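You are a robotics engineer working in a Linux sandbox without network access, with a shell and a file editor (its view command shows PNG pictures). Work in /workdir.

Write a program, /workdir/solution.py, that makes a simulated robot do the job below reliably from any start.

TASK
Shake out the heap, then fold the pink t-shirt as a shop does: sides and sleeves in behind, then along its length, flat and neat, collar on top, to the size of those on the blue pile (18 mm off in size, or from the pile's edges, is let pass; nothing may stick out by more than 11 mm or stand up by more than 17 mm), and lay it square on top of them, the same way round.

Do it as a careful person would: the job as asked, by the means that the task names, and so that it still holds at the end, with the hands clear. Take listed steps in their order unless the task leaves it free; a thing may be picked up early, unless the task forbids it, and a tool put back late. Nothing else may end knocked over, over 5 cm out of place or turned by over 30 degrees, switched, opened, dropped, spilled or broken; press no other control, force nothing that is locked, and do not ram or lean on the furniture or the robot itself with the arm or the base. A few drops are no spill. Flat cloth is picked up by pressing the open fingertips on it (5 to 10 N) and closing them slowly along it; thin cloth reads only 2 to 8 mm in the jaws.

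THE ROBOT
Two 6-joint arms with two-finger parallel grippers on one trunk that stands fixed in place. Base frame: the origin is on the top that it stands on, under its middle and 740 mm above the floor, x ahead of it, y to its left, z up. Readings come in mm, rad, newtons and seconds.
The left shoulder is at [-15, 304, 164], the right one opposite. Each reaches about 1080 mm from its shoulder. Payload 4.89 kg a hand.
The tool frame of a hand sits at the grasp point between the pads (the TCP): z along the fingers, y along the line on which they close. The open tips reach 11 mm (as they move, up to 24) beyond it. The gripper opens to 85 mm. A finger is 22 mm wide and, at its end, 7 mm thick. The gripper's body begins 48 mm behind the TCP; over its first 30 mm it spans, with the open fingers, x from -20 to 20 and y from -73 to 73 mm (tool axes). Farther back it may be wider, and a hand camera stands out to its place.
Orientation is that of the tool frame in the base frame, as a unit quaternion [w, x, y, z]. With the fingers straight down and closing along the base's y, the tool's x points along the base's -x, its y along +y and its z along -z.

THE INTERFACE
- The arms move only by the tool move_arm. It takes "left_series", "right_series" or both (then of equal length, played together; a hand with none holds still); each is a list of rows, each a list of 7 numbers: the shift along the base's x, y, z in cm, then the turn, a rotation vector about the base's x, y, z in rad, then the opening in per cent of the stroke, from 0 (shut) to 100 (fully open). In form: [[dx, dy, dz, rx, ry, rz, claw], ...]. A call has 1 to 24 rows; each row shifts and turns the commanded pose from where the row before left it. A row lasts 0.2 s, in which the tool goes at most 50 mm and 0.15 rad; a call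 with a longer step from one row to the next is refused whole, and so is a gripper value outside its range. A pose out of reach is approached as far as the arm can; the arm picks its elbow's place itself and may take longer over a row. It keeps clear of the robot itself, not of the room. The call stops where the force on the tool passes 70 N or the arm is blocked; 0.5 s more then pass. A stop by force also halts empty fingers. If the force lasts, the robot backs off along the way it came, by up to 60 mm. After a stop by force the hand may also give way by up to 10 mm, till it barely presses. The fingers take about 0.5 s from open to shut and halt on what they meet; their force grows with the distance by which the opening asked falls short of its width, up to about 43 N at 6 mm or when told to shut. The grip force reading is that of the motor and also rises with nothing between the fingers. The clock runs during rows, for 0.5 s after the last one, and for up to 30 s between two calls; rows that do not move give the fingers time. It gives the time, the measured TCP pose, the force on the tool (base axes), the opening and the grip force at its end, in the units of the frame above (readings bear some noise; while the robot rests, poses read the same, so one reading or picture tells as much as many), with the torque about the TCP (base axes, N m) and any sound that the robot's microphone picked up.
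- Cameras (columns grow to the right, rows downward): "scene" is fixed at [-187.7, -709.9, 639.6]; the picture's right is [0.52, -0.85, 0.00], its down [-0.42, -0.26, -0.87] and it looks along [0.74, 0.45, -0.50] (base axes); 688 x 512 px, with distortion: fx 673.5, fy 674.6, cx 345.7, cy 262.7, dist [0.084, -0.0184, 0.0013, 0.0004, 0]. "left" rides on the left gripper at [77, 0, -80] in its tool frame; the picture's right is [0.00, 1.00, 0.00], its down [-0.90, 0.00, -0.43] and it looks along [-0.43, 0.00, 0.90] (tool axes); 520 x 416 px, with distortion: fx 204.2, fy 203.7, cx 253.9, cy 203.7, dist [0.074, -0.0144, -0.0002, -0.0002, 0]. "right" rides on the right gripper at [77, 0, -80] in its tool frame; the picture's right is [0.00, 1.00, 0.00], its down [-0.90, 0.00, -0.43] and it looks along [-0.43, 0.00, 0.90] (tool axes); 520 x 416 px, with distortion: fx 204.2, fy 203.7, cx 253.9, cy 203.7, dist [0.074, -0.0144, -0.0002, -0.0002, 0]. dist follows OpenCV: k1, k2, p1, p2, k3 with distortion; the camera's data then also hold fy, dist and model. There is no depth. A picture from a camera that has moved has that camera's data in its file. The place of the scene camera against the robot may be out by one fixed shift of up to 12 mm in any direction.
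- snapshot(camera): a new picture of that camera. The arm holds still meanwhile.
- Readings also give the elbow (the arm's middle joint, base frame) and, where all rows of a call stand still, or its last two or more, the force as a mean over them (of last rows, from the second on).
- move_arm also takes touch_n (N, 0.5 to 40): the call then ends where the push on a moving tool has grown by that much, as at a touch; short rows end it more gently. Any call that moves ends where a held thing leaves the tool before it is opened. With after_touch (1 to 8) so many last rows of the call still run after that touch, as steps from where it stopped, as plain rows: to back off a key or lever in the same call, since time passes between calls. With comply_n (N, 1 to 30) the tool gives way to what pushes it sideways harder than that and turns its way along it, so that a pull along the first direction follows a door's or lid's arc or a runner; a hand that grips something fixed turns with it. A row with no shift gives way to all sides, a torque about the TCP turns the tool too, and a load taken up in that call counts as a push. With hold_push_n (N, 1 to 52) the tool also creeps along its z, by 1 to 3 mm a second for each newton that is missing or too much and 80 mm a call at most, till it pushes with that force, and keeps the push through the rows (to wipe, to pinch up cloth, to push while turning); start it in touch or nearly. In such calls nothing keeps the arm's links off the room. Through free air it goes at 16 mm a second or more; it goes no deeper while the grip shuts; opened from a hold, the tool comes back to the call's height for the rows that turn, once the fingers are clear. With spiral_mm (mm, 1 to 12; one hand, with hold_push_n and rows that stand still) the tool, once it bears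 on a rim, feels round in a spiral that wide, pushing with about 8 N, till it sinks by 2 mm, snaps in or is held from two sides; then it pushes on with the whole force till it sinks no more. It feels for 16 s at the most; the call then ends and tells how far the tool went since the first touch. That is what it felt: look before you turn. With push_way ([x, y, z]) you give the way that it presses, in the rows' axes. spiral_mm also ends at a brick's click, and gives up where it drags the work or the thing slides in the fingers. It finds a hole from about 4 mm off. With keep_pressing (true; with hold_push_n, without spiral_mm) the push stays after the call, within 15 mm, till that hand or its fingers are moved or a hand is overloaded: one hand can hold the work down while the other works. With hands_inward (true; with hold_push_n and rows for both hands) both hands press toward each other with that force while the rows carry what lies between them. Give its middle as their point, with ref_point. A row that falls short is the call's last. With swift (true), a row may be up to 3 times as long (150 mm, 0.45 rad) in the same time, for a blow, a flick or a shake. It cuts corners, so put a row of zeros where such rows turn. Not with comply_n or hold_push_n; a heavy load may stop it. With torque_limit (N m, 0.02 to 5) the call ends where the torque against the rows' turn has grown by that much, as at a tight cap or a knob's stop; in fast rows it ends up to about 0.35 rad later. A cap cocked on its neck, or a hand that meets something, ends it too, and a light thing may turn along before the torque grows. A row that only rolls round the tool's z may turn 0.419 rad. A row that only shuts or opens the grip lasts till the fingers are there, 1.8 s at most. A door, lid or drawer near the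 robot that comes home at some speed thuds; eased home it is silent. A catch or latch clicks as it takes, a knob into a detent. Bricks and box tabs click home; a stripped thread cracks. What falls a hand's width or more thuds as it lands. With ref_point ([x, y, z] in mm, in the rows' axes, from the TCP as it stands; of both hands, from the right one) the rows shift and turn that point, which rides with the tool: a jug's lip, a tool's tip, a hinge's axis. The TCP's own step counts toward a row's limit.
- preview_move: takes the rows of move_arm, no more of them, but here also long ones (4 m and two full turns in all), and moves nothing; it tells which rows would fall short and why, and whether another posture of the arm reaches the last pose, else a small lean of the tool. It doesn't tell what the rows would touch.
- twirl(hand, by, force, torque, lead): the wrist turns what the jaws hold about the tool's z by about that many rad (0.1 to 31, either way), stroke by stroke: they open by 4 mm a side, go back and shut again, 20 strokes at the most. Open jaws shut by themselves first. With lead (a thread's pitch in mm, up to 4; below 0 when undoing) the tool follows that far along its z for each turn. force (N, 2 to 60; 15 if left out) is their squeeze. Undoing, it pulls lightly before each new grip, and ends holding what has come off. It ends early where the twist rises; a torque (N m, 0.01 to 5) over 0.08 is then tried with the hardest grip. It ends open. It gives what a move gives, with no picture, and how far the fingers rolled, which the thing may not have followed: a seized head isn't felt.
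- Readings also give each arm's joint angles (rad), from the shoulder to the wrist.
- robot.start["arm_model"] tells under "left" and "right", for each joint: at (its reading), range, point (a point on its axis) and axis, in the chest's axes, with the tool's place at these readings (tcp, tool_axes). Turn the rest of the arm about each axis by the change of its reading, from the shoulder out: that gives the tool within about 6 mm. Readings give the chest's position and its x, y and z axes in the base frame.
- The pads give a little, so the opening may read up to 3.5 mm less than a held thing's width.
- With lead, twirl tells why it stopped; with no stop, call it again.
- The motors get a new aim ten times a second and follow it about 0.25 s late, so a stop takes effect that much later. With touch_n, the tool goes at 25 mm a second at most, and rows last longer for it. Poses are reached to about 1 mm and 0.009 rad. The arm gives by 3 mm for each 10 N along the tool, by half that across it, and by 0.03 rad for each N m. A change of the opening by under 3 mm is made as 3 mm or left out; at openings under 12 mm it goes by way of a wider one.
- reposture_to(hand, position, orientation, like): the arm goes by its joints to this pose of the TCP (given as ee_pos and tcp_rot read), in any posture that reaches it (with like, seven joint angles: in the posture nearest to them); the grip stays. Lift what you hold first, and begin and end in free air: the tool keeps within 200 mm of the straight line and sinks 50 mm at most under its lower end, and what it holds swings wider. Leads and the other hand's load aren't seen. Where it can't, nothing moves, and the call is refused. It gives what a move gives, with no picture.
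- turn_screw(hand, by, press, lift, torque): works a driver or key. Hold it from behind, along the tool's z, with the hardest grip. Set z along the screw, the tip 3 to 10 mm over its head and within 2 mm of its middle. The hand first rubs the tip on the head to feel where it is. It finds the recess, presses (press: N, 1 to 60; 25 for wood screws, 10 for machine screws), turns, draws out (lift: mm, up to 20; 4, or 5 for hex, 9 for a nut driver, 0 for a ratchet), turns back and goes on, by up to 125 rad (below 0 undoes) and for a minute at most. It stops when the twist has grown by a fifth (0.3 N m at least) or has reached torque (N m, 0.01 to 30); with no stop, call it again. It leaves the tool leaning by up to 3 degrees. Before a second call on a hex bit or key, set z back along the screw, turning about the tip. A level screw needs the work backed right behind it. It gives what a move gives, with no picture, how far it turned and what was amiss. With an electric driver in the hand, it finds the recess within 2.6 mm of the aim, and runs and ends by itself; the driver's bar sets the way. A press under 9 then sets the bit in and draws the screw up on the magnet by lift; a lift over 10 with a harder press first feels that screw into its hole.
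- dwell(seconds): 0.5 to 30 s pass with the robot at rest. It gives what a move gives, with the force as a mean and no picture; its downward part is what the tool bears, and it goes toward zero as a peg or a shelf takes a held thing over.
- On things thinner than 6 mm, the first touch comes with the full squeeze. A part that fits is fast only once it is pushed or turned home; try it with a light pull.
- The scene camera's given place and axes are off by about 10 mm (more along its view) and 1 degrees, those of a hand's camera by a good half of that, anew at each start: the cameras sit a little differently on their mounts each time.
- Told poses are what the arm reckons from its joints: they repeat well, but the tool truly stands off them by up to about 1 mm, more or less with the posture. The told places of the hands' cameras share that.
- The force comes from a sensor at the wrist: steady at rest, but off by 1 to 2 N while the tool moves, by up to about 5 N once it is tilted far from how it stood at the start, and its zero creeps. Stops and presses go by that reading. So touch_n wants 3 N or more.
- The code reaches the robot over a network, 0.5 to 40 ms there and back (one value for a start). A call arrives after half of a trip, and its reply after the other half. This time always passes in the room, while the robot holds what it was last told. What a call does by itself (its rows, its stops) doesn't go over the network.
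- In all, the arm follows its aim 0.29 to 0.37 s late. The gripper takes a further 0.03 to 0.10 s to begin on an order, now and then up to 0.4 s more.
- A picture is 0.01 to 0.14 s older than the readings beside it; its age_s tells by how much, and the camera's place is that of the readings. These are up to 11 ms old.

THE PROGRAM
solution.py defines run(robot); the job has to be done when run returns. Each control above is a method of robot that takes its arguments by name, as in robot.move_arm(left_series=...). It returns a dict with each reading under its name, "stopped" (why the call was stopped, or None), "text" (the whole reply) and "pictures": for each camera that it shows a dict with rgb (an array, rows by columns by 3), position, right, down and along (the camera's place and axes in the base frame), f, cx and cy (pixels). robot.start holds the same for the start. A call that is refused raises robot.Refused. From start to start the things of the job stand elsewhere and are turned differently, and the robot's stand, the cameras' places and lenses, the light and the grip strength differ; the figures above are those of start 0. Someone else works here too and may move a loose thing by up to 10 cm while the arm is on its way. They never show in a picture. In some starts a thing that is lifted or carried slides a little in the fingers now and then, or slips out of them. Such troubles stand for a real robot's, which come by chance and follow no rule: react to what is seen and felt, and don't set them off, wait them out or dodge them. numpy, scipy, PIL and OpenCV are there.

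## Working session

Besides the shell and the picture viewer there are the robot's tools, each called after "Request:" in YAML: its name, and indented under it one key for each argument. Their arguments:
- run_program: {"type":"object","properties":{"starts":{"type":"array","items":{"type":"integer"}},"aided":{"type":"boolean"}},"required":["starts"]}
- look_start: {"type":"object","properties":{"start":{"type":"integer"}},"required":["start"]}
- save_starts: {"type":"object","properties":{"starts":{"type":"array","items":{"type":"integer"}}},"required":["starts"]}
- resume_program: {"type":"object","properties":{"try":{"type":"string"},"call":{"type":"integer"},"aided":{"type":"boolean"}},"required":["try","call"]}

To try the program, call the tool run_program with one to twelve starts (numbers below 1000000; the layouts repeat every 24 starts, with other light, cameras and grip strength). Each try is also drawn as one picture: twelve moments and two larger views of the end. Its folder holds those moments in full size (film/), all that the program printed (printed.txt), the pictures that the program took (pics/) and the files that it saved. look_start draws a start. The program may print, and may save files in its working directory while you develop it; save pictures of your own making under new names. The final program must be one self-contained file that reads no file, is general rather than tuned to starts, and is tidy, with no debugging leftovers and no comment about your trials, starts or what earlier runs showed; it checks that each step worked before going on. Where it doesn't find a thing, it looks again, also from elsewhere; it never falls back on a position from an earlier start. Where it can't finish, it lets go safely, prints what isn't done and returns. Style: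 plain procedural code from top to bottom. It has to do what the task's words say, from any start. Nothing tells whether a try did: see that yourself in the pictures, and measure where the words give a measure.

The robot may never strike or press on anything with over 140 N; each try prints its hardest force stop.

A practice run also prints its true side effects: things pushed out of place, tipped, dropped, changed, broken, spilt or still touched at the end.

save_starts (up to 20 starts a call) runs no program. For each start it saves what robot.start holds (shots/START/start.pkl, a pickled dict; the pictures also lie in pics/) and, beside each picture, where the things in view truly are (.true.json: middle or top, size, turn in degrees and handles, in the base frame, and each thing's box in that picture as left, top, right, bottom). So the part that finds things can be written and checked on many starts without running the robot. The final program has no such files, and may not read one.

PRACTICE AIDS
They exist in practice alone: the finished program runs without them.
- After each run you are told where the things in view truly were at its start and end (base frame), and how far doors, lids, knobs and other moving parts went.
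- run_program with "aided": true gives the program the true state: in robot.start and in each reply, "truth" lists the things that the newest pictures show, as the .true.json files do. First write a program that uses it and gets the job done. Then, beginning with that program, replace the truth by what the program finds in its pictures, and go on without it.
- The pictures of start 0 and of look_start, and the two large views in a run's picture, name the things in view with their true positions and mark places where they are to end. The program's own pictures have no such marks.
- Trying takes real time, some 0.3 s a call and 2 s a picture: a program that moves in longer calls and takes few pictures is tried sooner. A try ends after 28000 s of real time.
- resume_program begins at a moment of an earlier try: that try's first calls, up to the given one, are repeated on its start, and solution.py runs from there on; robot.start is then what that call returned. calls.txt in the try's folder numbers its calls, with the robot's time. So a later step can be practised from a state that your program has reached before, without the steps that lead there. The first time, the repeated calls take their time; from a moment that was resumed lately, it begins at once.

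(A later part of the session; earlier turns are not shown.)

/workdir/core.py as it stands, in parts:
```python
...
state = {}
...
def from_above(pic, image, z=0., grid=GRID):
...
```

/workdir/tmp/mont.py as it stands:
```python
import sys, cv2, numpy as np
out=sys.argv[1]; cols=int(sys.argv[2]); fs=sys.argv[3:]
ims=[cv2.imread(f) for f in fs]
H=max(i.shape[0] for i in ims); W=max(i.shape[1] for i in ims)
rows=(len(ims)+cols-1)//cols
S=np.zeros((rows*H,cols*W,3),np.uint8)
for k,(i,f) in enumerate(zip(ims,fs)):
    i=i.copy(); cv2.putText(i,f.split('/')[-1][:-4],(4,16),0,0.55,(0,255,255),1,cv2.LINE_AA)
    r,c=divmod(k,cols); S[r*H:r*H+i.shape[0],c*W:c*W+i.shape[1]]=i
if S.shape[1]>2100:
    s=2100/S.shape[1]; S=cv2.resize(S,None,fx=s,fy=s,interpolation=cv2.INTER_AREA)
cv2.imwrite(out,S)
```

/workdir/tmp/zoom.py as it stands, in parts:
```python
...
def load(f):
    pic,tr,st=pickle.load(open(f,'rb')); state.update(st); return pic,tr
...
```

View /workdir/tmp/m.png

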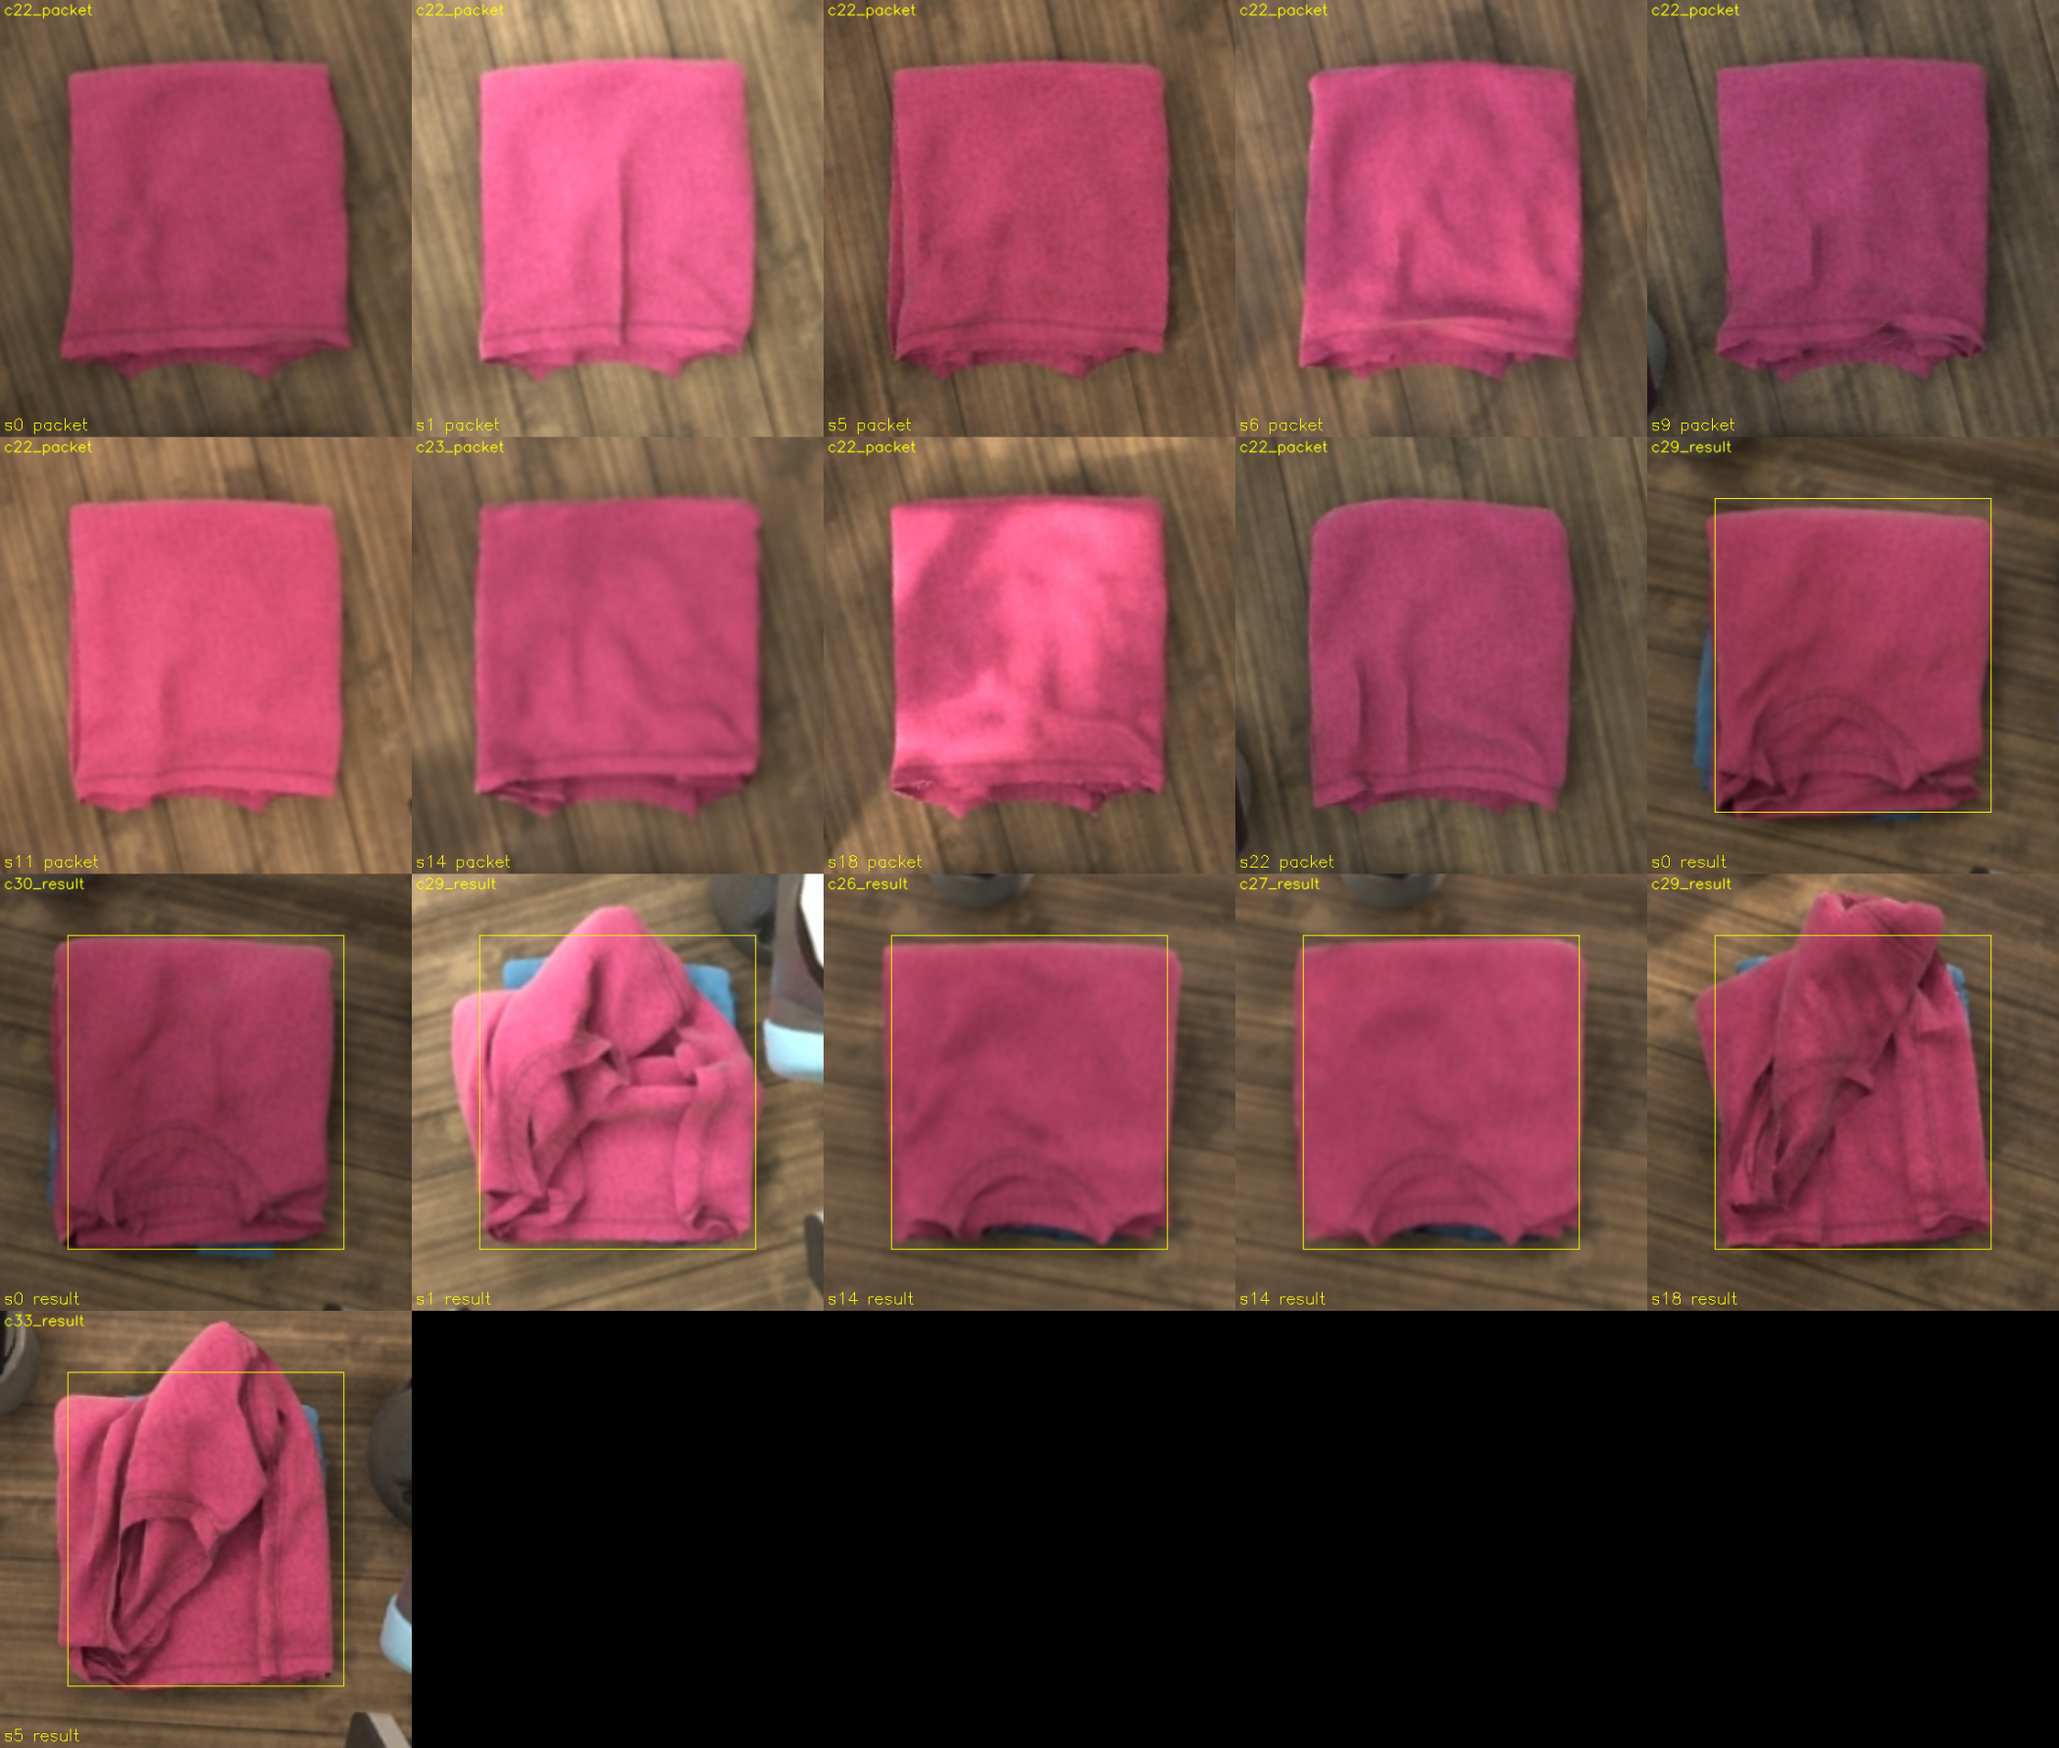

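View /workdir/tmp/m2.png

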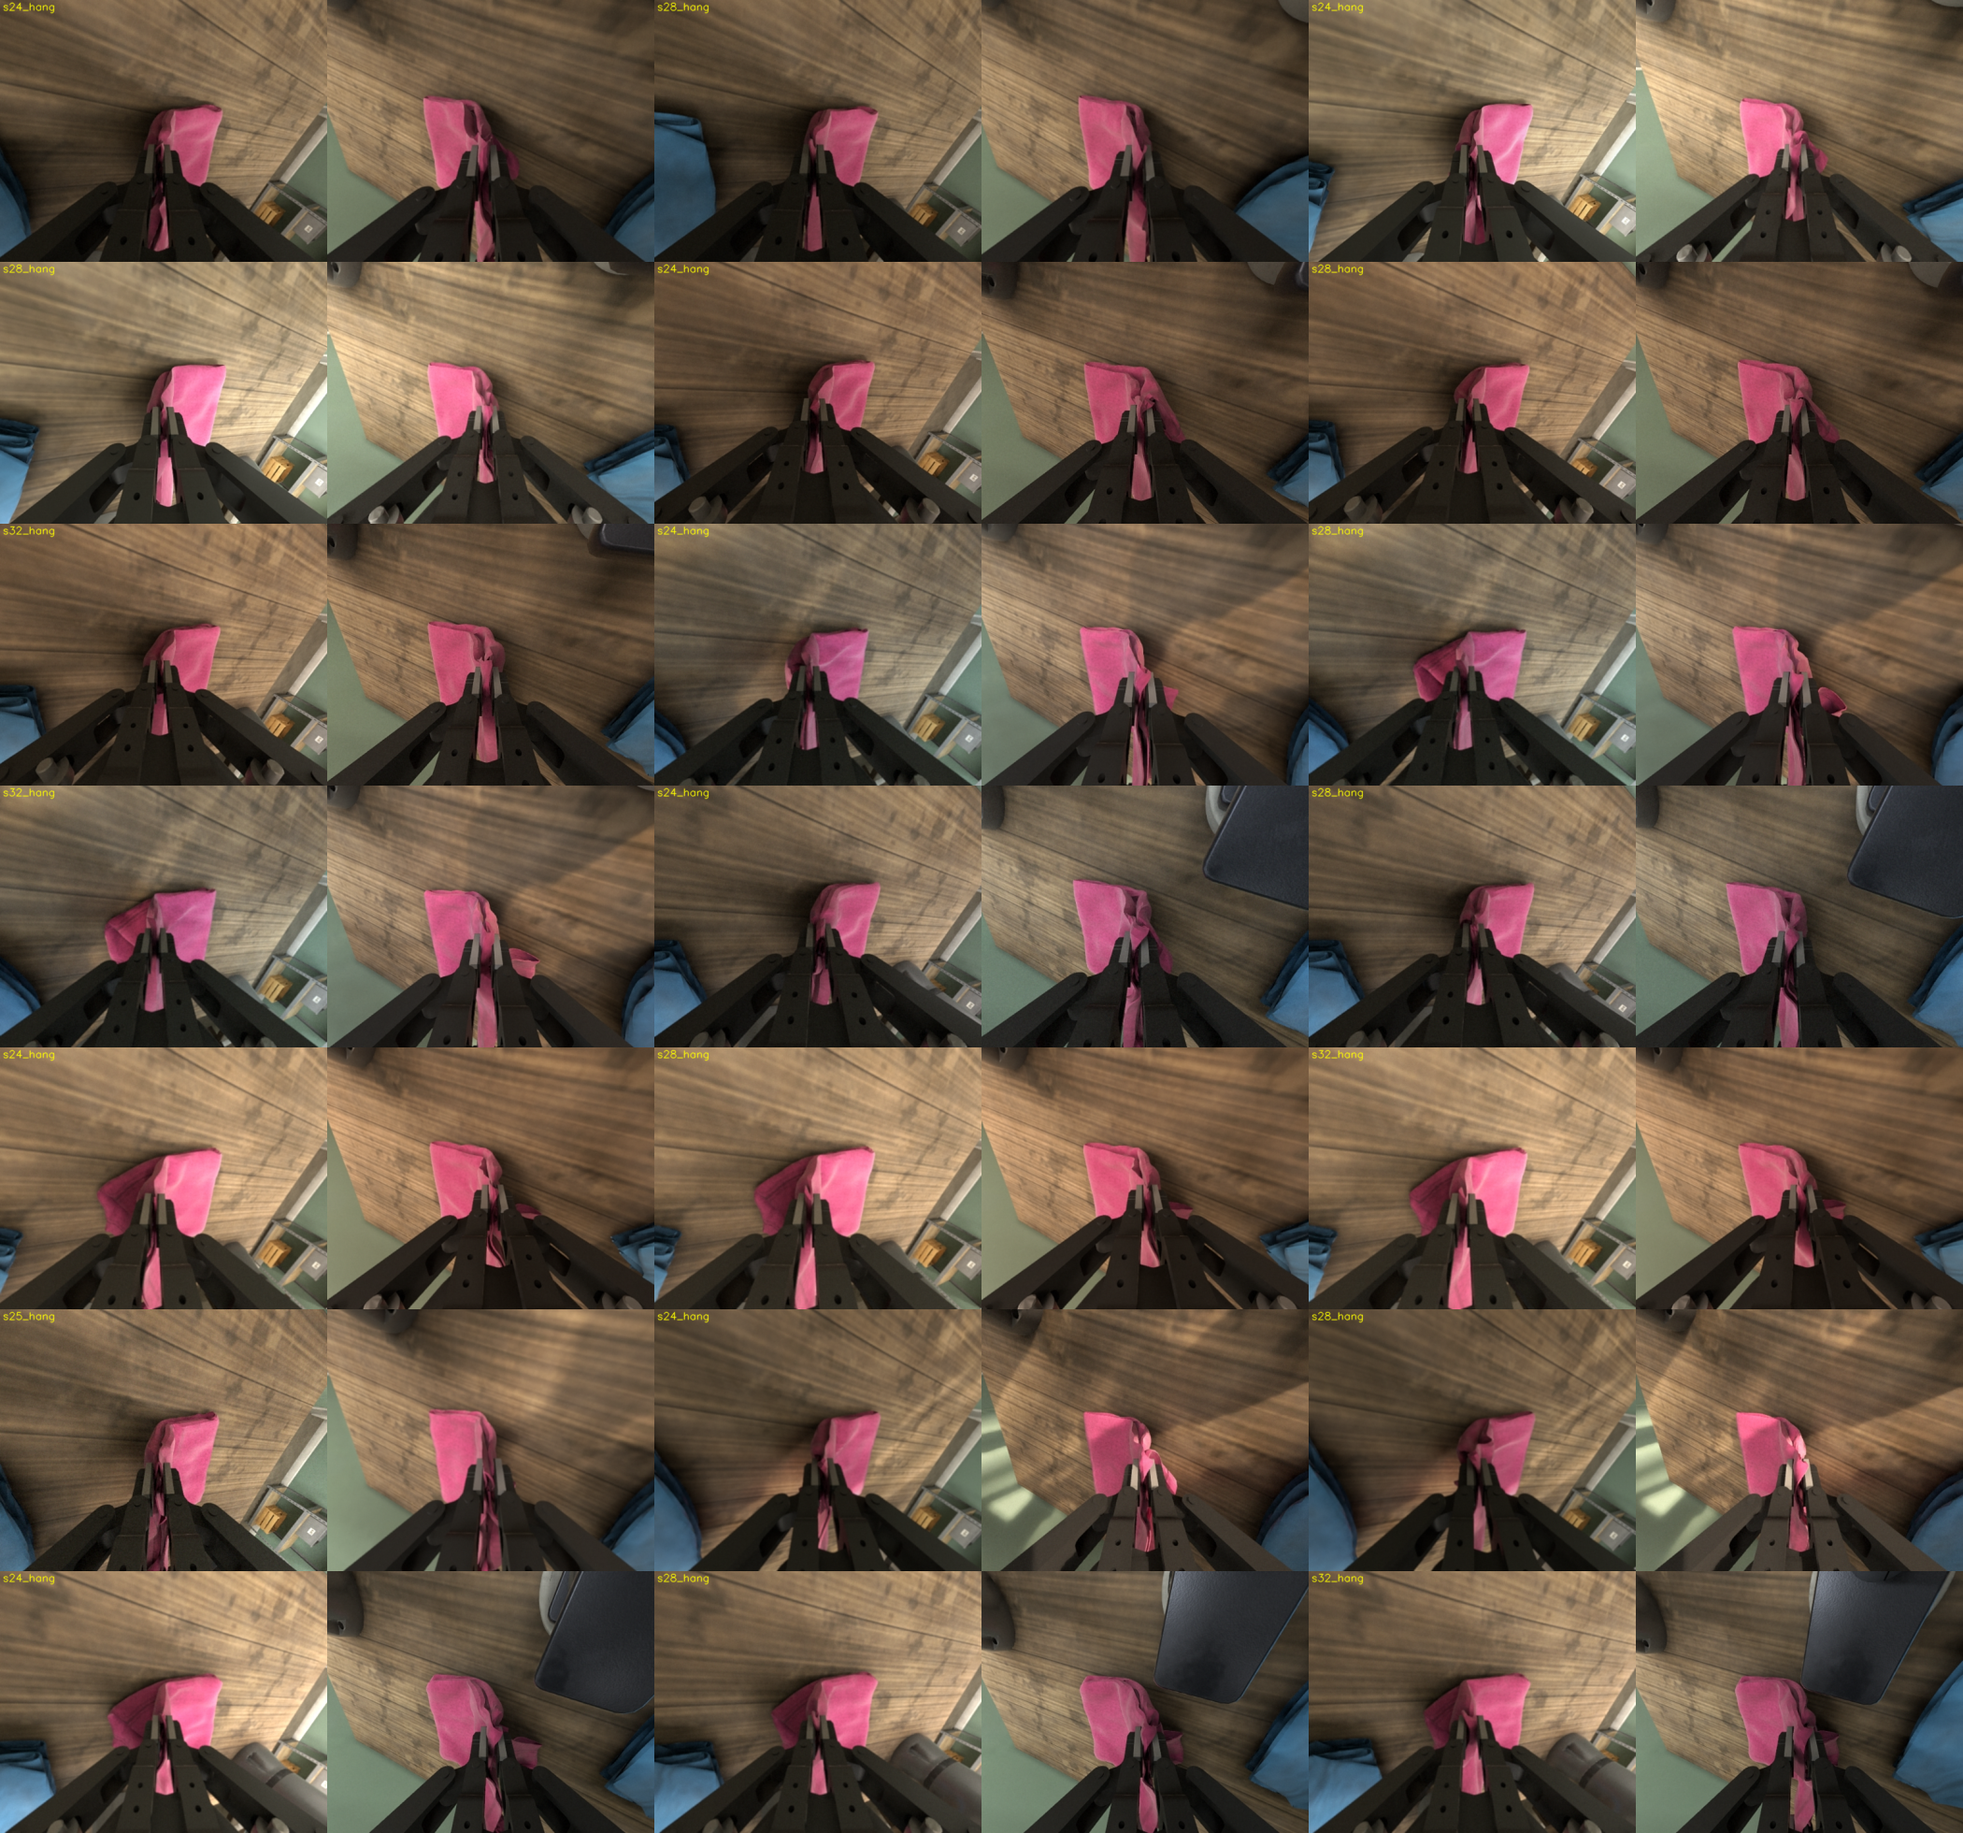

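```bash
cd /workdir; for s in 0 1 5 14 18 9; do echo "== $s"; python3 - <<EOF
import re
L=[l for l in open('runs/035_start$s/log.txt')]
out=[]
for l in L:
    m=re.search(r't=([\d.]+)\] L\[(.*?)\] F\[(.*?)\] w([\d.-]+) g([\d.-]+) R\[(.*?)\] F\[(.*?)\] w([\d.-]+)',l)
    if m and float(m.group(1))>200 and float(m.group(4))<16: out.append(f"t{m.group(1)} Lz{m.group(2).split()[2]} F{m.group(3).split()[2]} w{m.group(4)} | Rz{m.group(6).split()[2]} F{m.group(7).split()[2]} w{m.group(8)}")
print('\n'.join(out))
EOF
done; cp solution.py tmp/driver.py; cat > solution.py <<'EOF'
import time
def run(robot):
    print(time.time()); robot.dwell(seconds=3); print(time.time())
EOF
```

```text
== 0
t210.2 Lz28 F18.8 w6.7 | Rz28 F17.9 w7.5
t211.8 Lz116 F-0.6 w5.5 | Rz117 F-0.9 w6.7
t213.4 Lz36 F4.2 w5.5 | Rz37 F1. w6.7
t231.1 Lz29 F15.7 w6.7 | Rz28 F17.6 w8.4
t233.1 Lz117 F0. w4.3 | Rz117 F-1.1 w7.2
t235.1 Lz258 F-0.3 w4.3 | Rz258 F-1. w7.2
t239.8 Lz287 F-0.1 w4.3 | Rz288 F-1.3 w6.7
t245.4 Lz86 F1.9 w4.1 | Rz87 F-0.5 w6.4
t246.3 Lz75 F1.8 w4.1 | Rz77 F-0.1 w6.4
== 1
t210.8 Lz30 F5. w6.8 | Rz30 F4.2 w8.0
t212.1 Lz115 F-1.4 w6.1 | Rz116 F-1. w7.6
t213.6 Lz35 F1.3 w6.1 | Rz36 F0.6 w7.6
t226.4 Lz27 F16.8 w7.6 | Rz27 F17.3 w8.7
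t227.8 Lz116 F-1.7 w5.7 | Rz116 F-1. w6.8
t229.6 Lz261 F-1.4 w5.7 | Rz261 F-0.9 w6.8
t233.4 Lz290 F-0.2 w5.3 | Rz291 F-0.8 w6.8
t238.9 Lz84 F3.7 w4.9 | Rz85 F0. w6.8
t239.7 Lz73 F4.2 w4.9 | Rz75 F1.2 w6.8
== 5
t227.6 Lz28 F13.9 w8.8 | Rz29 F19.2 w7.6
t229.1 Lz117 F-0.8 w7.2 | Rz117 F-0.1 w6.4
t230.6 Lz37 F1.5 w7.6 | Rz37 F1.9 w6.4
t244.1 Lz28 F17.4 w6.8 | Rz28 F18.4 w8.0
t245.6 Lz117 F-0.6 w6.0 | Rz117 F-0.1 w6.4
t247.0 Lz37 F1.4 w6.0 | Rz36 F1.7 w6.4
t260.4 Lz28 F17.1 w6.4 | Rz28 F18.9 w8.8
t261.9 Lz117 F-0.7 w5.6 | Rz117 F-0.4 w7.6
t263.8 Lz259 F-0.6 w5.6 | Rz260 F0.7 w7.6
t267.7 Lz290 F-0.2 w5.2 | Rz291 F0.1 w7.2
t273.4 Lz97 F1.6 w4.8 | Rz97 F0.5 w7.2
t274.6 Lz76 F1.5 w4.8 | Rz76 F1. w7.2
== 14
t202.8 Lz46 F0.5 w3.2 | Rz47 F0.1 w3.2
t203.7 Lz46 F0.8 w3.2 | Rz47 F0.2 w3.2
t243.7 Lz27 F15. w10.0 | Rz28 F15.3 w8.8
t245.2 Lz116 F-0.7 w8.0 | Rz117 F-1. w7.2
t246.9 Lz256 F-0.8 w8.0 | Rz258 F-1.1 w7.2
t250.8 Lz288 F0.1 w7.6 | Rz288 F-0.8 w7.2
t256.3 Lz86 F2. w7.2 | Rz87 F-0.7 w7.2
t257.4 Lz76 F4.2 w7.6 | Rz77 F0.9 w7.2
== 18
t214.3 Lz27 F14.6 w8.5 | Rz28 F18.4 w7.5
t215.9 Lz117 F1.6 w6.8 | Rz117 F-0.3 w7.2
t217.3 Lz37 F2.8 w7.2 | Rz36 F0.3 w7.2
t235.6 Lz26 F20.3 w6.5 | Rz27 F15.7 w7.5
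t237.2 Lz117 F0.2 w5.2 | Rz116 F-0.5 w7.5
t239.0 Lz261 F0.4 w5.2 | Rz261 F-0.9 w7.5
t244.0 Lz291 F-0.8 w4.8 | Rz291 F-0.6 w6.8
t249.6 Lz86 F-0.1 w4.5 | Rz86 F1.2 w6.5
t250.5 Lz75 F-0.9 w4.5 | Rz76 F1.2 w6.5
== 9
t200.8 Lz28 F16.4 w10.1 | Rz28 F18.9 w7.6
t202.3 Lz118 F-0.5 w7.9 | Rz117 F0.3 w5.2
t203.6 Lz37 F2. w7.9 | Rz36 F1.9 w5.2
t216.5 Lz28 F14.8 w7.2 | Rz28 F16.6 w8.5
t218.0 Lz118 F-0.4 w5.6 | Rz118 F0.8 w6.8
t219.7 Lz263 F-0.3 w5.6 | Rz263 F0.4 w6.8
t224.6 Lz293 F-0.7 w5.6 | Rz293 F0. w6.5
t228.8 Lz230 F0.3 w5.2 | Rz227 F-0.2 w6.5
t231.7 Lz83 F0.4 w5.2 | Rz85 F1.5 w6.5
```

Request:
resume_program:
  try: "035_start1"
  call: 2
  aided: true

```text
start 1: the program ran to its end; ended at 6 s after 1 calls; force stops 0; side effects: none; picture: runs/036_start1/film.png
truly, at the start (base frame, mm): pink t-shirt middle [393.0, -245.0, 35.0], its own corners (two of the hem, then the upper outer ends) [[313.0, -244.0, 2.0], [388.0, -223.0, 1.0], [414.0, -343.0, 1.0], [330.0, -175.0, 3.0]], the middle of its top edge [488.0, -294.0, 2.0], 17% lying open
truly, at the end (base frame, mm): pink t-shirt middle [393.0, -245.0, 35.0], its own corners (two of the hem, then the upper outer ends) [[313.0, -244.0, 2.0], [388.0, -223.0, 1.0], [414.0, -343.0, 1.0], [330.0, -175.0, 3.0]], the middle of its top edge [488.0, -294.0, 2.0], 17% lying open; folded blue t-shirt middle [205.0, 218.0, 31.0], turned -105.0 degrees
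1798100404.4674788
1798100406.165864
```

Request:
resume_program:
  try: "035_start5"
  call: 2
  aided: true

```text
start 5: the program ran to its end; ended at 7 s after 1 calls; force stops 0; side effects: none; picture: runs/037_start5/film.png
truly, at the start (base frame, mm): pink t-shirt middle [312.0, -327.0, 35.0], its own corners (two of the hem, then the upper outer ends) [[233.0, -312.0, 2.0], [311.0, -304.0, 1.0], [315.0, -427.0, 1.0], [262.0, -246.0, 3.0]], the middle of its top edge [397.0, -391.0, 2.0], 17% lying open
truly, at the end (base frame, mm): pink t-shirt middle [312.0, -327.0, 35.0], its own corners (two of the hem, then the upper outer ends) [[233.0, -312.0, 2.0], [311.0, -304.0, 1.0], [315.0, -427.0, 1.0], [262.0, -246.0, 3.0]], the middle of its top edge [397.0, -391.0, 2.0], 17% lying open
1798100446.818539
1798100449.7875063
```

```bash
cd /workdir; python3 tmp/mont.py tmp/m.png 4 $(for s in 2 16; do ls runs/035_start$s/o*_{line,diag,flat}.png | sort | head -8; done) $(ls runs/035_start14/o*_{diag,flat}.png | head -4); python3 tmp/mont.py tmp/m2.png 7 runs/035_*/c*_front.png runs/035_*/c*_back.png
```

```text
(no output)
```

View /workdir/tmp/m.png

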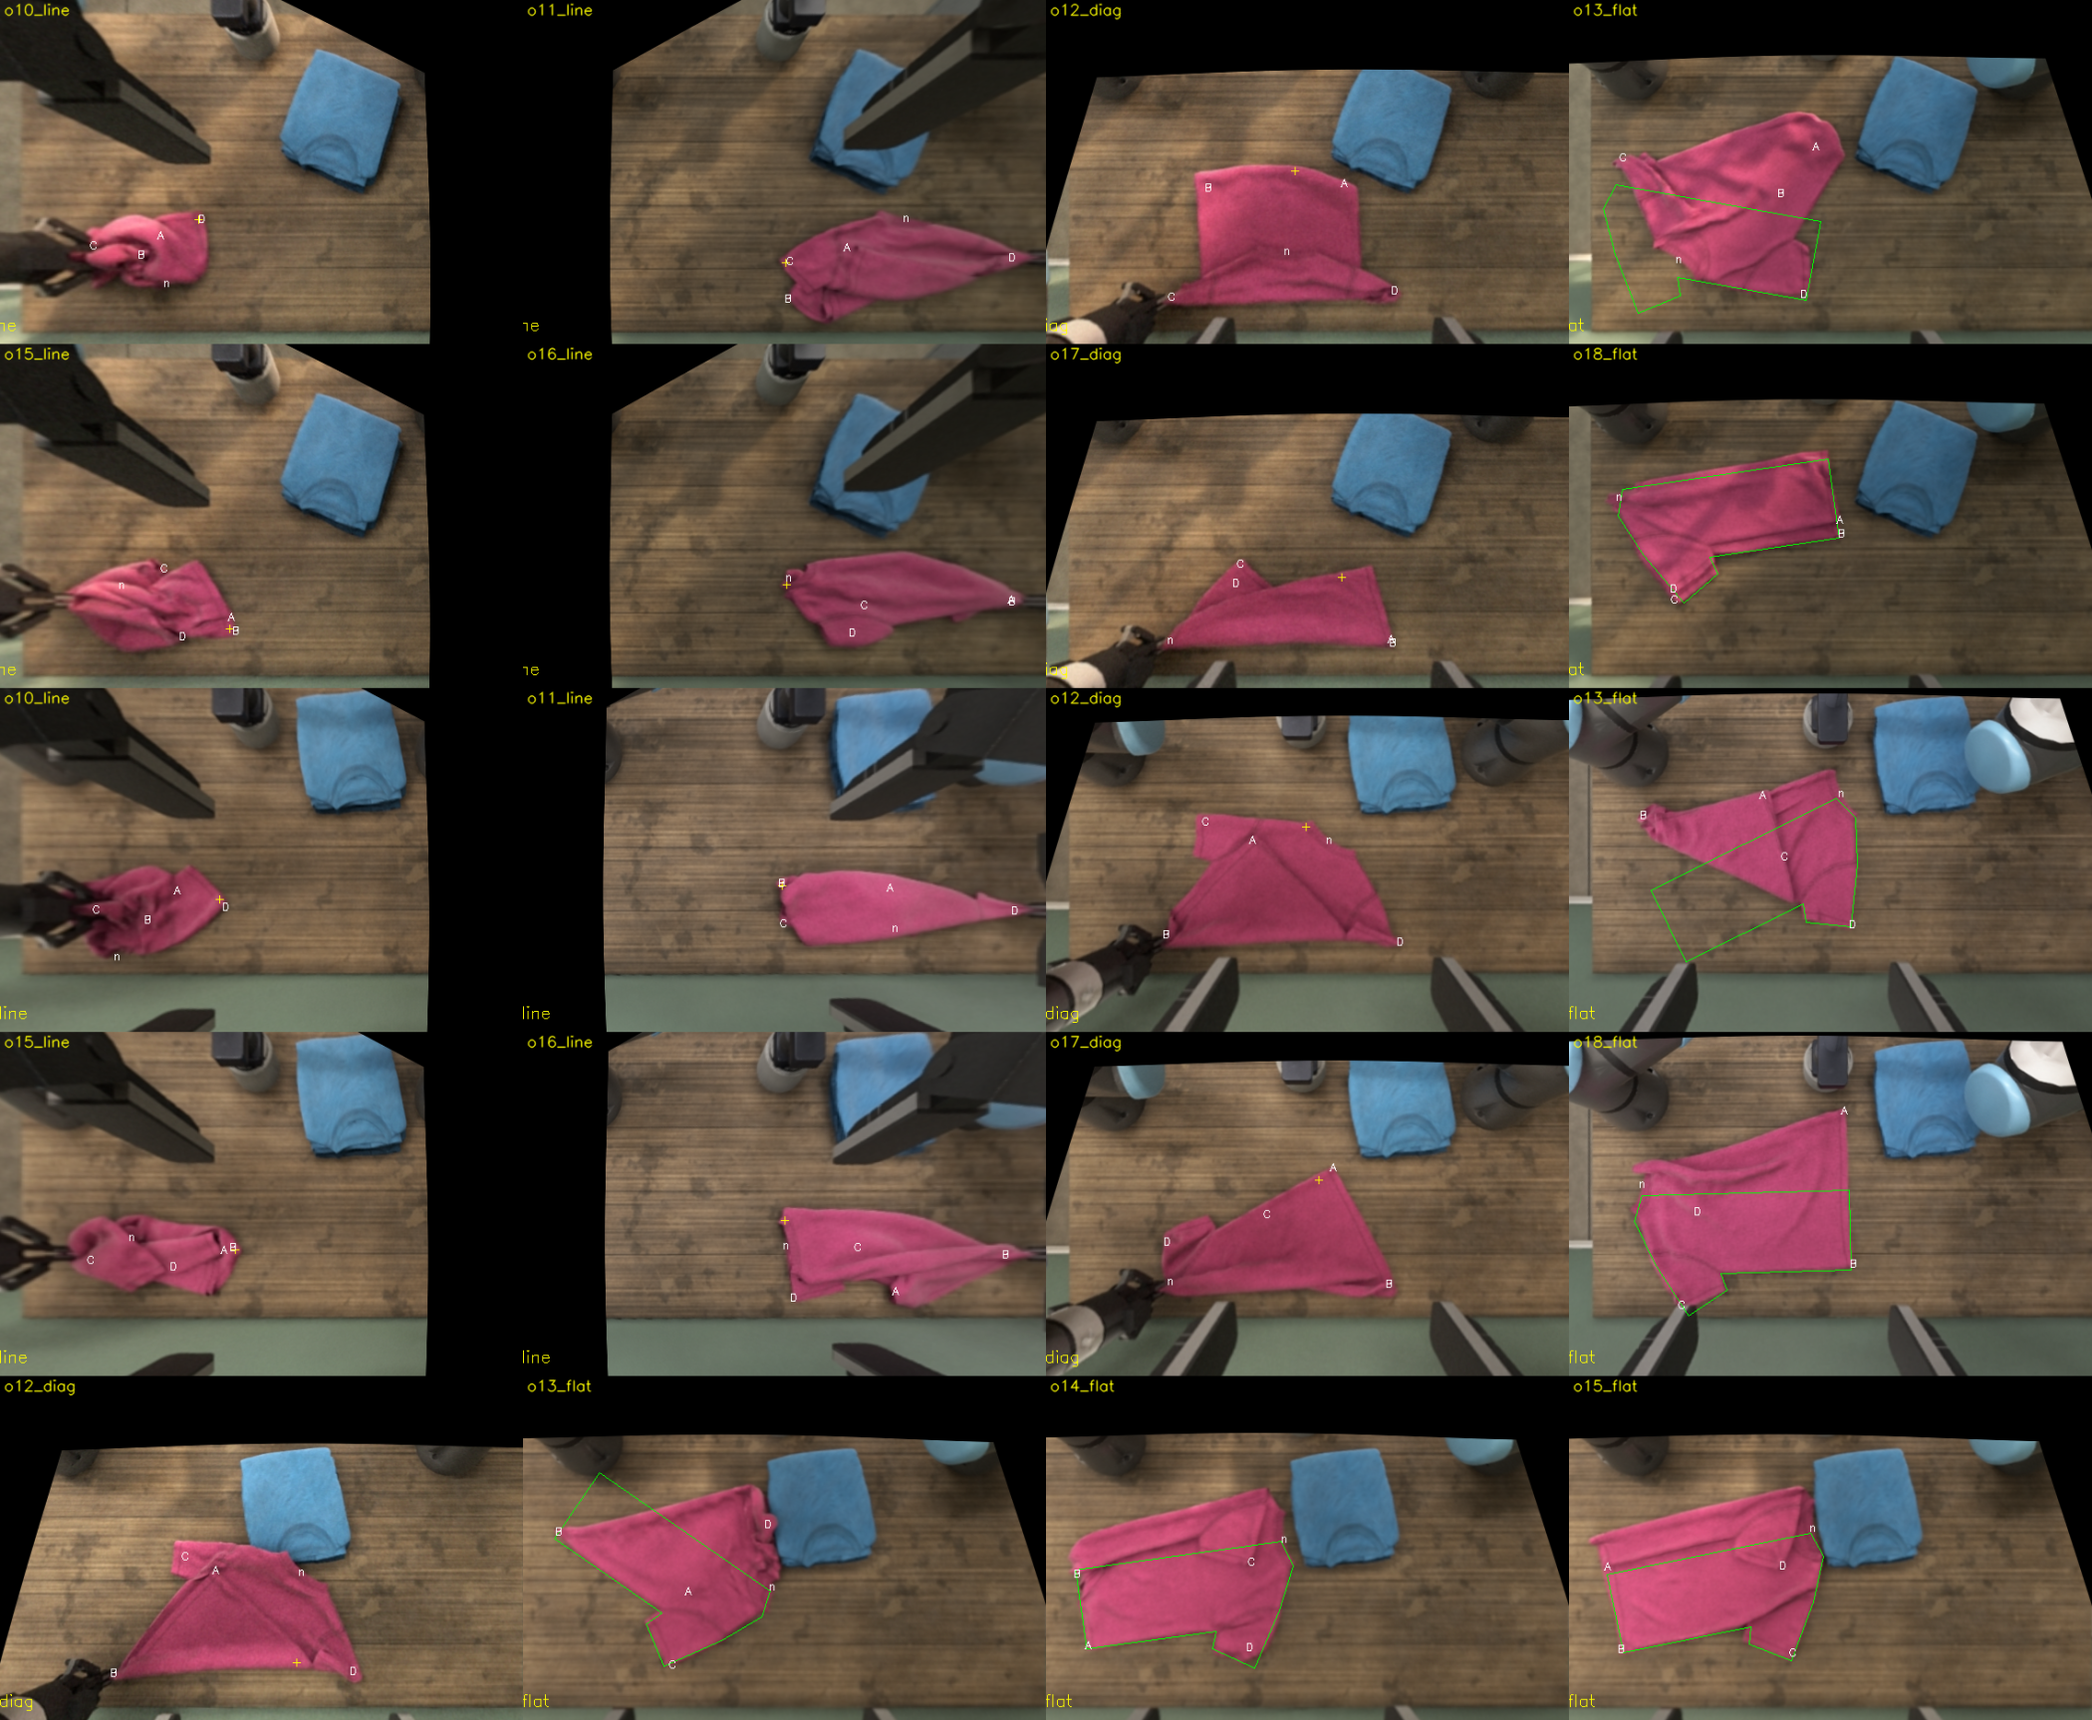

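View /workdir/tmp/m2.png

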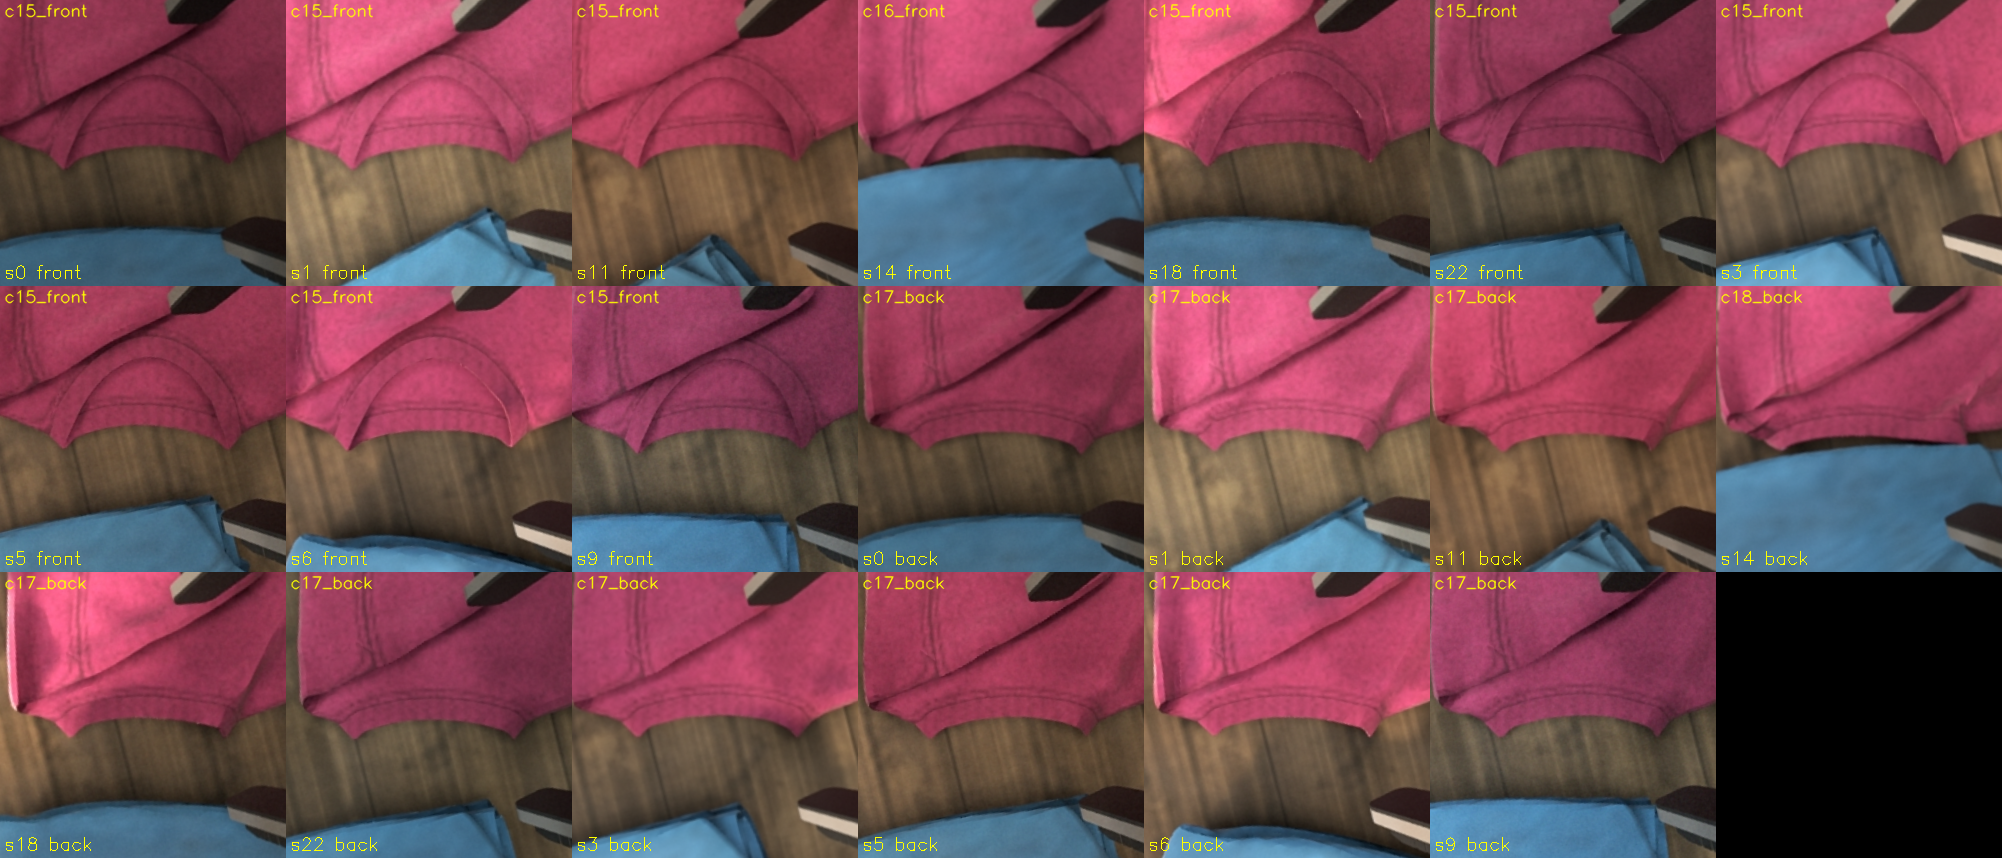

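```bash
cd /workdir; cat > tmp/face.py <<'EOF'
import sys,glob,pickle; sys.path.insert(0,'/workdir')
from core import *
def neckline(pic, centre, axes, z, arc):
    grey = cv2.GaussianBlur(np.log(np.float32(pic["rgb"]).sum(2) + 10),(0,0),0.8)
    turns = np.linspace(*arc, 24)
    ways = np.column_stack([-np.cos(turns), np.sin(turns)])
    best = -1.
    for s in np.arange(0, 26, 2.):
        for t in np.arange(-10, 11, 2.):
            shade = from_above(pic, grey, z, centre + ([s, t] + np.arange(50., 82)[:, None, None] * ways) @ axes)
            dip = (shade[:-8] + shade[8:]) / 2 - shade[4:-4]
            inner, outer = dip[2:7].max(0), dip[16:23].max(0)
            best = max(best, np.percentile(inner,30)+np.percentile(outer,30))
    return best
for f in sorted(glob.glob('runs/0[3-9]*/face*.pkl')):
    c,a,front=pickle.load(open(f,'rb')); pic,t,st=pickle.load(open(f.replace('face','p'),'rb')); state.update(st)
    print(f,front,[round(float(neckline(pic,c,a,3.,arc)),3) for arc in ((0,1.2),(0.2,1.1),(-0.3,1.0))])
EOF
python3 tmp/face.py | sort -k2,2; python3 - <<'EOF'
import pickle,glob
for f in sorted(glob.glob('runs/035_start0/p*.pkl'))[20:]:
    pic,t,st=pickle.load(open(f,'rb')); print(f[-7:],st['reply']['time'],[(x['middle'] if 'middle' in x else x) for x in t if 'blue' in x['name']])
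EOF
grep -n "t=2[45]" runs/035_start0/log.txt | cut -c1-160
```

```text
runs/035_start0/face17.pkl False [0.05, 0.045, 0.044]
runs/035_start1/face17.pkl False [0.047, 0.045, 0.045]
runs/035_start11/face17.pkl False [0.044, 0.032, 0.031]
runs/035_start14/face18.pkl False [0.033, 0.032, 0.039]
runs/035_start18/face17.pkl False [0.049, 0.05, 0.039]
runs/035_start22/face17.pkl False [0.039, 0.051, 0.041]
runs/035_start3/face17.pkl False [0.049, 0.051, 0.039]
runs/035_start5/face17.pkl False [0.041, 0.042, 0.044]
runs/035_start6/face17.pkl False [0.045, 0.04, 0.04]
runs/035_start9/face17.pkl False [0.057, 0.062, 0.048]
runs/035_start0/face15.pkl True [0.287, 0.288, 0.263]
runs/035_start1/face15.pkl True [0.194, 0.191, 0.186]
runs/035_start11/face15.pkl True [0.225, 0.213, 0.234]
runs/035_start14/face16.pkl True [0.224, 0.234, 0.187]
runs/035_start18/face15.pkl True [0.23, 0.242, 0.208]
runs/035_start22/face15.pkl True [0.259, 0.272, 0.223]
runs/035_start3/face15.pkl True [0.172, 0.175, 0.175]
runs/035_start5/face15.pkl True [0.251, 0.242, 0.237]
runs/035_start6/face15.pkl True [0.172, 0.164, 0.162]
runs/035_start9/face15.pkl True [0.25, 0.267, 0.188]
p21.pkl 202.6 [{'name': 'folded blue t-shirt', 'centre': [201.0, 184.0, 31.0], 'size': [215.0, 244.0, 21.0], 'yaw': -77.0, 'tilt': 0, 'foot_top_z': [21.0, 41.0]}, {'name': 'folded blue t-shirt', 'centre': [211.0, 197.0, 10.0], 'size': [215.0, 244.0, 21.0], 'yaw': -80.0, 'tilt': 0, 'foot_top_z': [-2.0, 22.0]}]
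p22.pkl 202.6 [{'name': 'folded blue t-shirt', 'centre': [201.0, 184.0, 31.0], 'size': [215.0, 244.0, 21.0], 'yaw': -77.0, 'tilt': 0, 'foot_top_z': [21.0, 41.0]}, {'name': 'folded blue t-shirt', 'centre': [211.0, 197.0, 10.0], 'size': [215.0, 244.0, 21.0], 'yaw': -80.0, 'tilt': 0, 'foot_top_z': [-2.0, 22.0]}]
p23.pkl 211.8 [{'name': 'folded blue t-shirt', 'centre': [201.0, 184.0, 31.0], 'size': [215.0, 244.0, 21.0], 'yaw': -77.0, 'tilt': 0, 'foot_top_z': [21.0, 41.0]}, {'name': 'folded blue t-shirt', 'centre': [211.0, 197.0, 10.0], 'size': [215.0, 244.0, 21.0], 'yaw': -80.0, 'tilt': 0, 'foot_top_z': [-2.0, 22.0]}]
p24.pkl 211.8 [{'name': 'folded blue t-shirt', 'centre': [201.0, 184.0, 31.0], 'size': [215.0, 244.0, 21.0], 'yaw': -77.0, 'tilt': 0, 'foot_top_z': [21.0, 41.0]}, {'name': 'folded blue t-shirt', 'centre': [211.0, 197.0, 10.0], 'size': [215.0, 244.0, 21.0], 'yaw': -80.0, 'tilt': 0, 'foot_top_z': [-2.0, 22.0]}]
p25.pkl 218.9 [{'name': 'folded blue t-shirt', 'centre': [201.0, 184.0, 31.0], 'size': [215.0, 244.0, 21.0], 'yaw': -77.0, 'tilt': 0, 'foot_top_z': [21.0, 41.0]}, {'name': 'folded blue t-shirt', 'centre': [211.0, 197.0, 10.0], 'size': [215.0, 244.0, 21.0], 'yaw': -80.0, 'tilt': 0, 'foot_top_z': [-2.0, 22.0]}]
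p26.pkl 218.9 [{'name': 'folded blue t-shirt', 'centre': [201.0, 184.0, 31.0], 'size': [215.0, 244.0, 21.0], 'yaw': -77.0, 'tilt': 0, 'foot_top_z': [21.0, 41.0]}, {'name': 'folded blue t-shirt', 'centre': [211.0, 197.0, 10.0], 'size': [215.0, 244.0, 21.0], 'yaw': -80.0, 'tilt': 0, 'foot_top_z': [-2.0, 22.0]}]
p27.pkl 233.1 [{'name': 'folded blue t-shirt', 'centre': [217.0, 166.0, 31.0], 'size': [215.0, 244.0, 21.0], 'yaw': -82.0, 'tilt': 0, 'foot_top_z': [21.0, 41.0]}, {'name': 'folded blue t-shirt', 'centre': [211.0, 197.0, 10.0], 'size': [215.0, 244.0, 21.0], 'yaw': -80.0, 'tilt': 0, 'foot_top_z': [-2.0, 22.0]}]
p28.pkl 233.1 [{'name': 'folded blue t-shirt', 'centre': [217.0, 166.0, 31.0], 'size': [215.0, 244.0, 21.0], 'yaw': -82.0, 'tilt': 0, 'foot_top_z': [21.0, 41.0]}, {'name': 'folded blue t-shirt', 'centre': [211.0, 197.0, 10.0], 'size': [215.0, 244.0, 21.0], 'yaw': -80.0, 'tilt': 0, 'foot_top_z': [-2.0, 22.0]}]
p29.pkl 253.1 [{'name': 'folded blue t-shirt', 'centre': [217.0, 166.0, 31.0], 'size': [215.0, 244.0, 21.0], 'yaw': -82.0, 'tilt': 0, 'foot_top_z': [21.0, 41.0]}, {'name': 'folded blue t-shirt', 'centre': [211.0, 197.0, 10.0], 'size': [215.0, 244.0, 21.0], 'yaw': -80.0, 'tilt': 0, 'foot_top_z': [-2.0, 22.0]}]
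p30.pkl 268.6 [{'name': 'folded blue t-shirt', 'centre': [217.0, 167.0, 31.0], 'size': [215.0, 244.0, 21.0], 'yaw': -82.0, 'tilt': 0, 'foot_top_z': [21.0, 41.0]}, {'name': 'folded blue t-shirt', 'centre': [211.0, 197.0, 10.0], 'size': [215.0, 244.0, 21.0], 'yaw': -80.0, 'tilt': 0, 'foot_top_z': [-2.0, 22.0]}]
p31.pkl 271.3 [{'name': 'folded blue t-shirt', 'centre': [217.0, 167.0, 31.0], 'size': [215.0, 244.0, 21.0], 'yaw': -82.0, 'tilt': 0, 'foot_top_z': [21.0, 41.0]}, {'name': 'folded blue t-shirt', 'centre': [211.0, 197.0, 10.0], 'size': [215.0, 244.0, 21.0], 'yaw': -80.0, 'tilt': 0, 'foot_top_z': [-2.0, 22.0]}]
19:[457s t=25.7] L[480 150 380] F[-0.4  0.4 -0.3] w85.3 g0.1 R[ 480 -280   52] F[0.2 2.4 6.1] w15.1 g39.5 
107:[3096s t=245.4] L[259 285  86] F[-1.3 -0.2  1.9] w4.1 g42.6 R[299 112  87] F[ 0.2 -1.3 -0.5] w6.4 g35.1 
108:[3110s t=246.3] L[272 290  75] F[-1.9 -0.5  1.8] w4.1 g42.6 R[312 115  77] F[-0.3 -2.5 -0.1] w6.4 g35.0 
109:[3135s t=249.8] L[340 305 166] F[-1.   0.8  0.6] w26.1 g0.0 R[380 132 166] F[ 0.2 -2.8 -0.8] w26.4 g0.1 
110:[3141s t=253.1] L[330 781 380] F[ 0.1 -0.7 -0.1] w85.3 g0.1 R[296 160 329] F[ 0.4 -1.5 -0.7] w85.3 g0.0 
112:[3191s t=259.0] L[331 781 380] F[ 0.1 -0.1  0.1] w85.3 g0.0 R[166 173  86] F[-0.6  0.4  0.8] w34.5 g0.0 
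```

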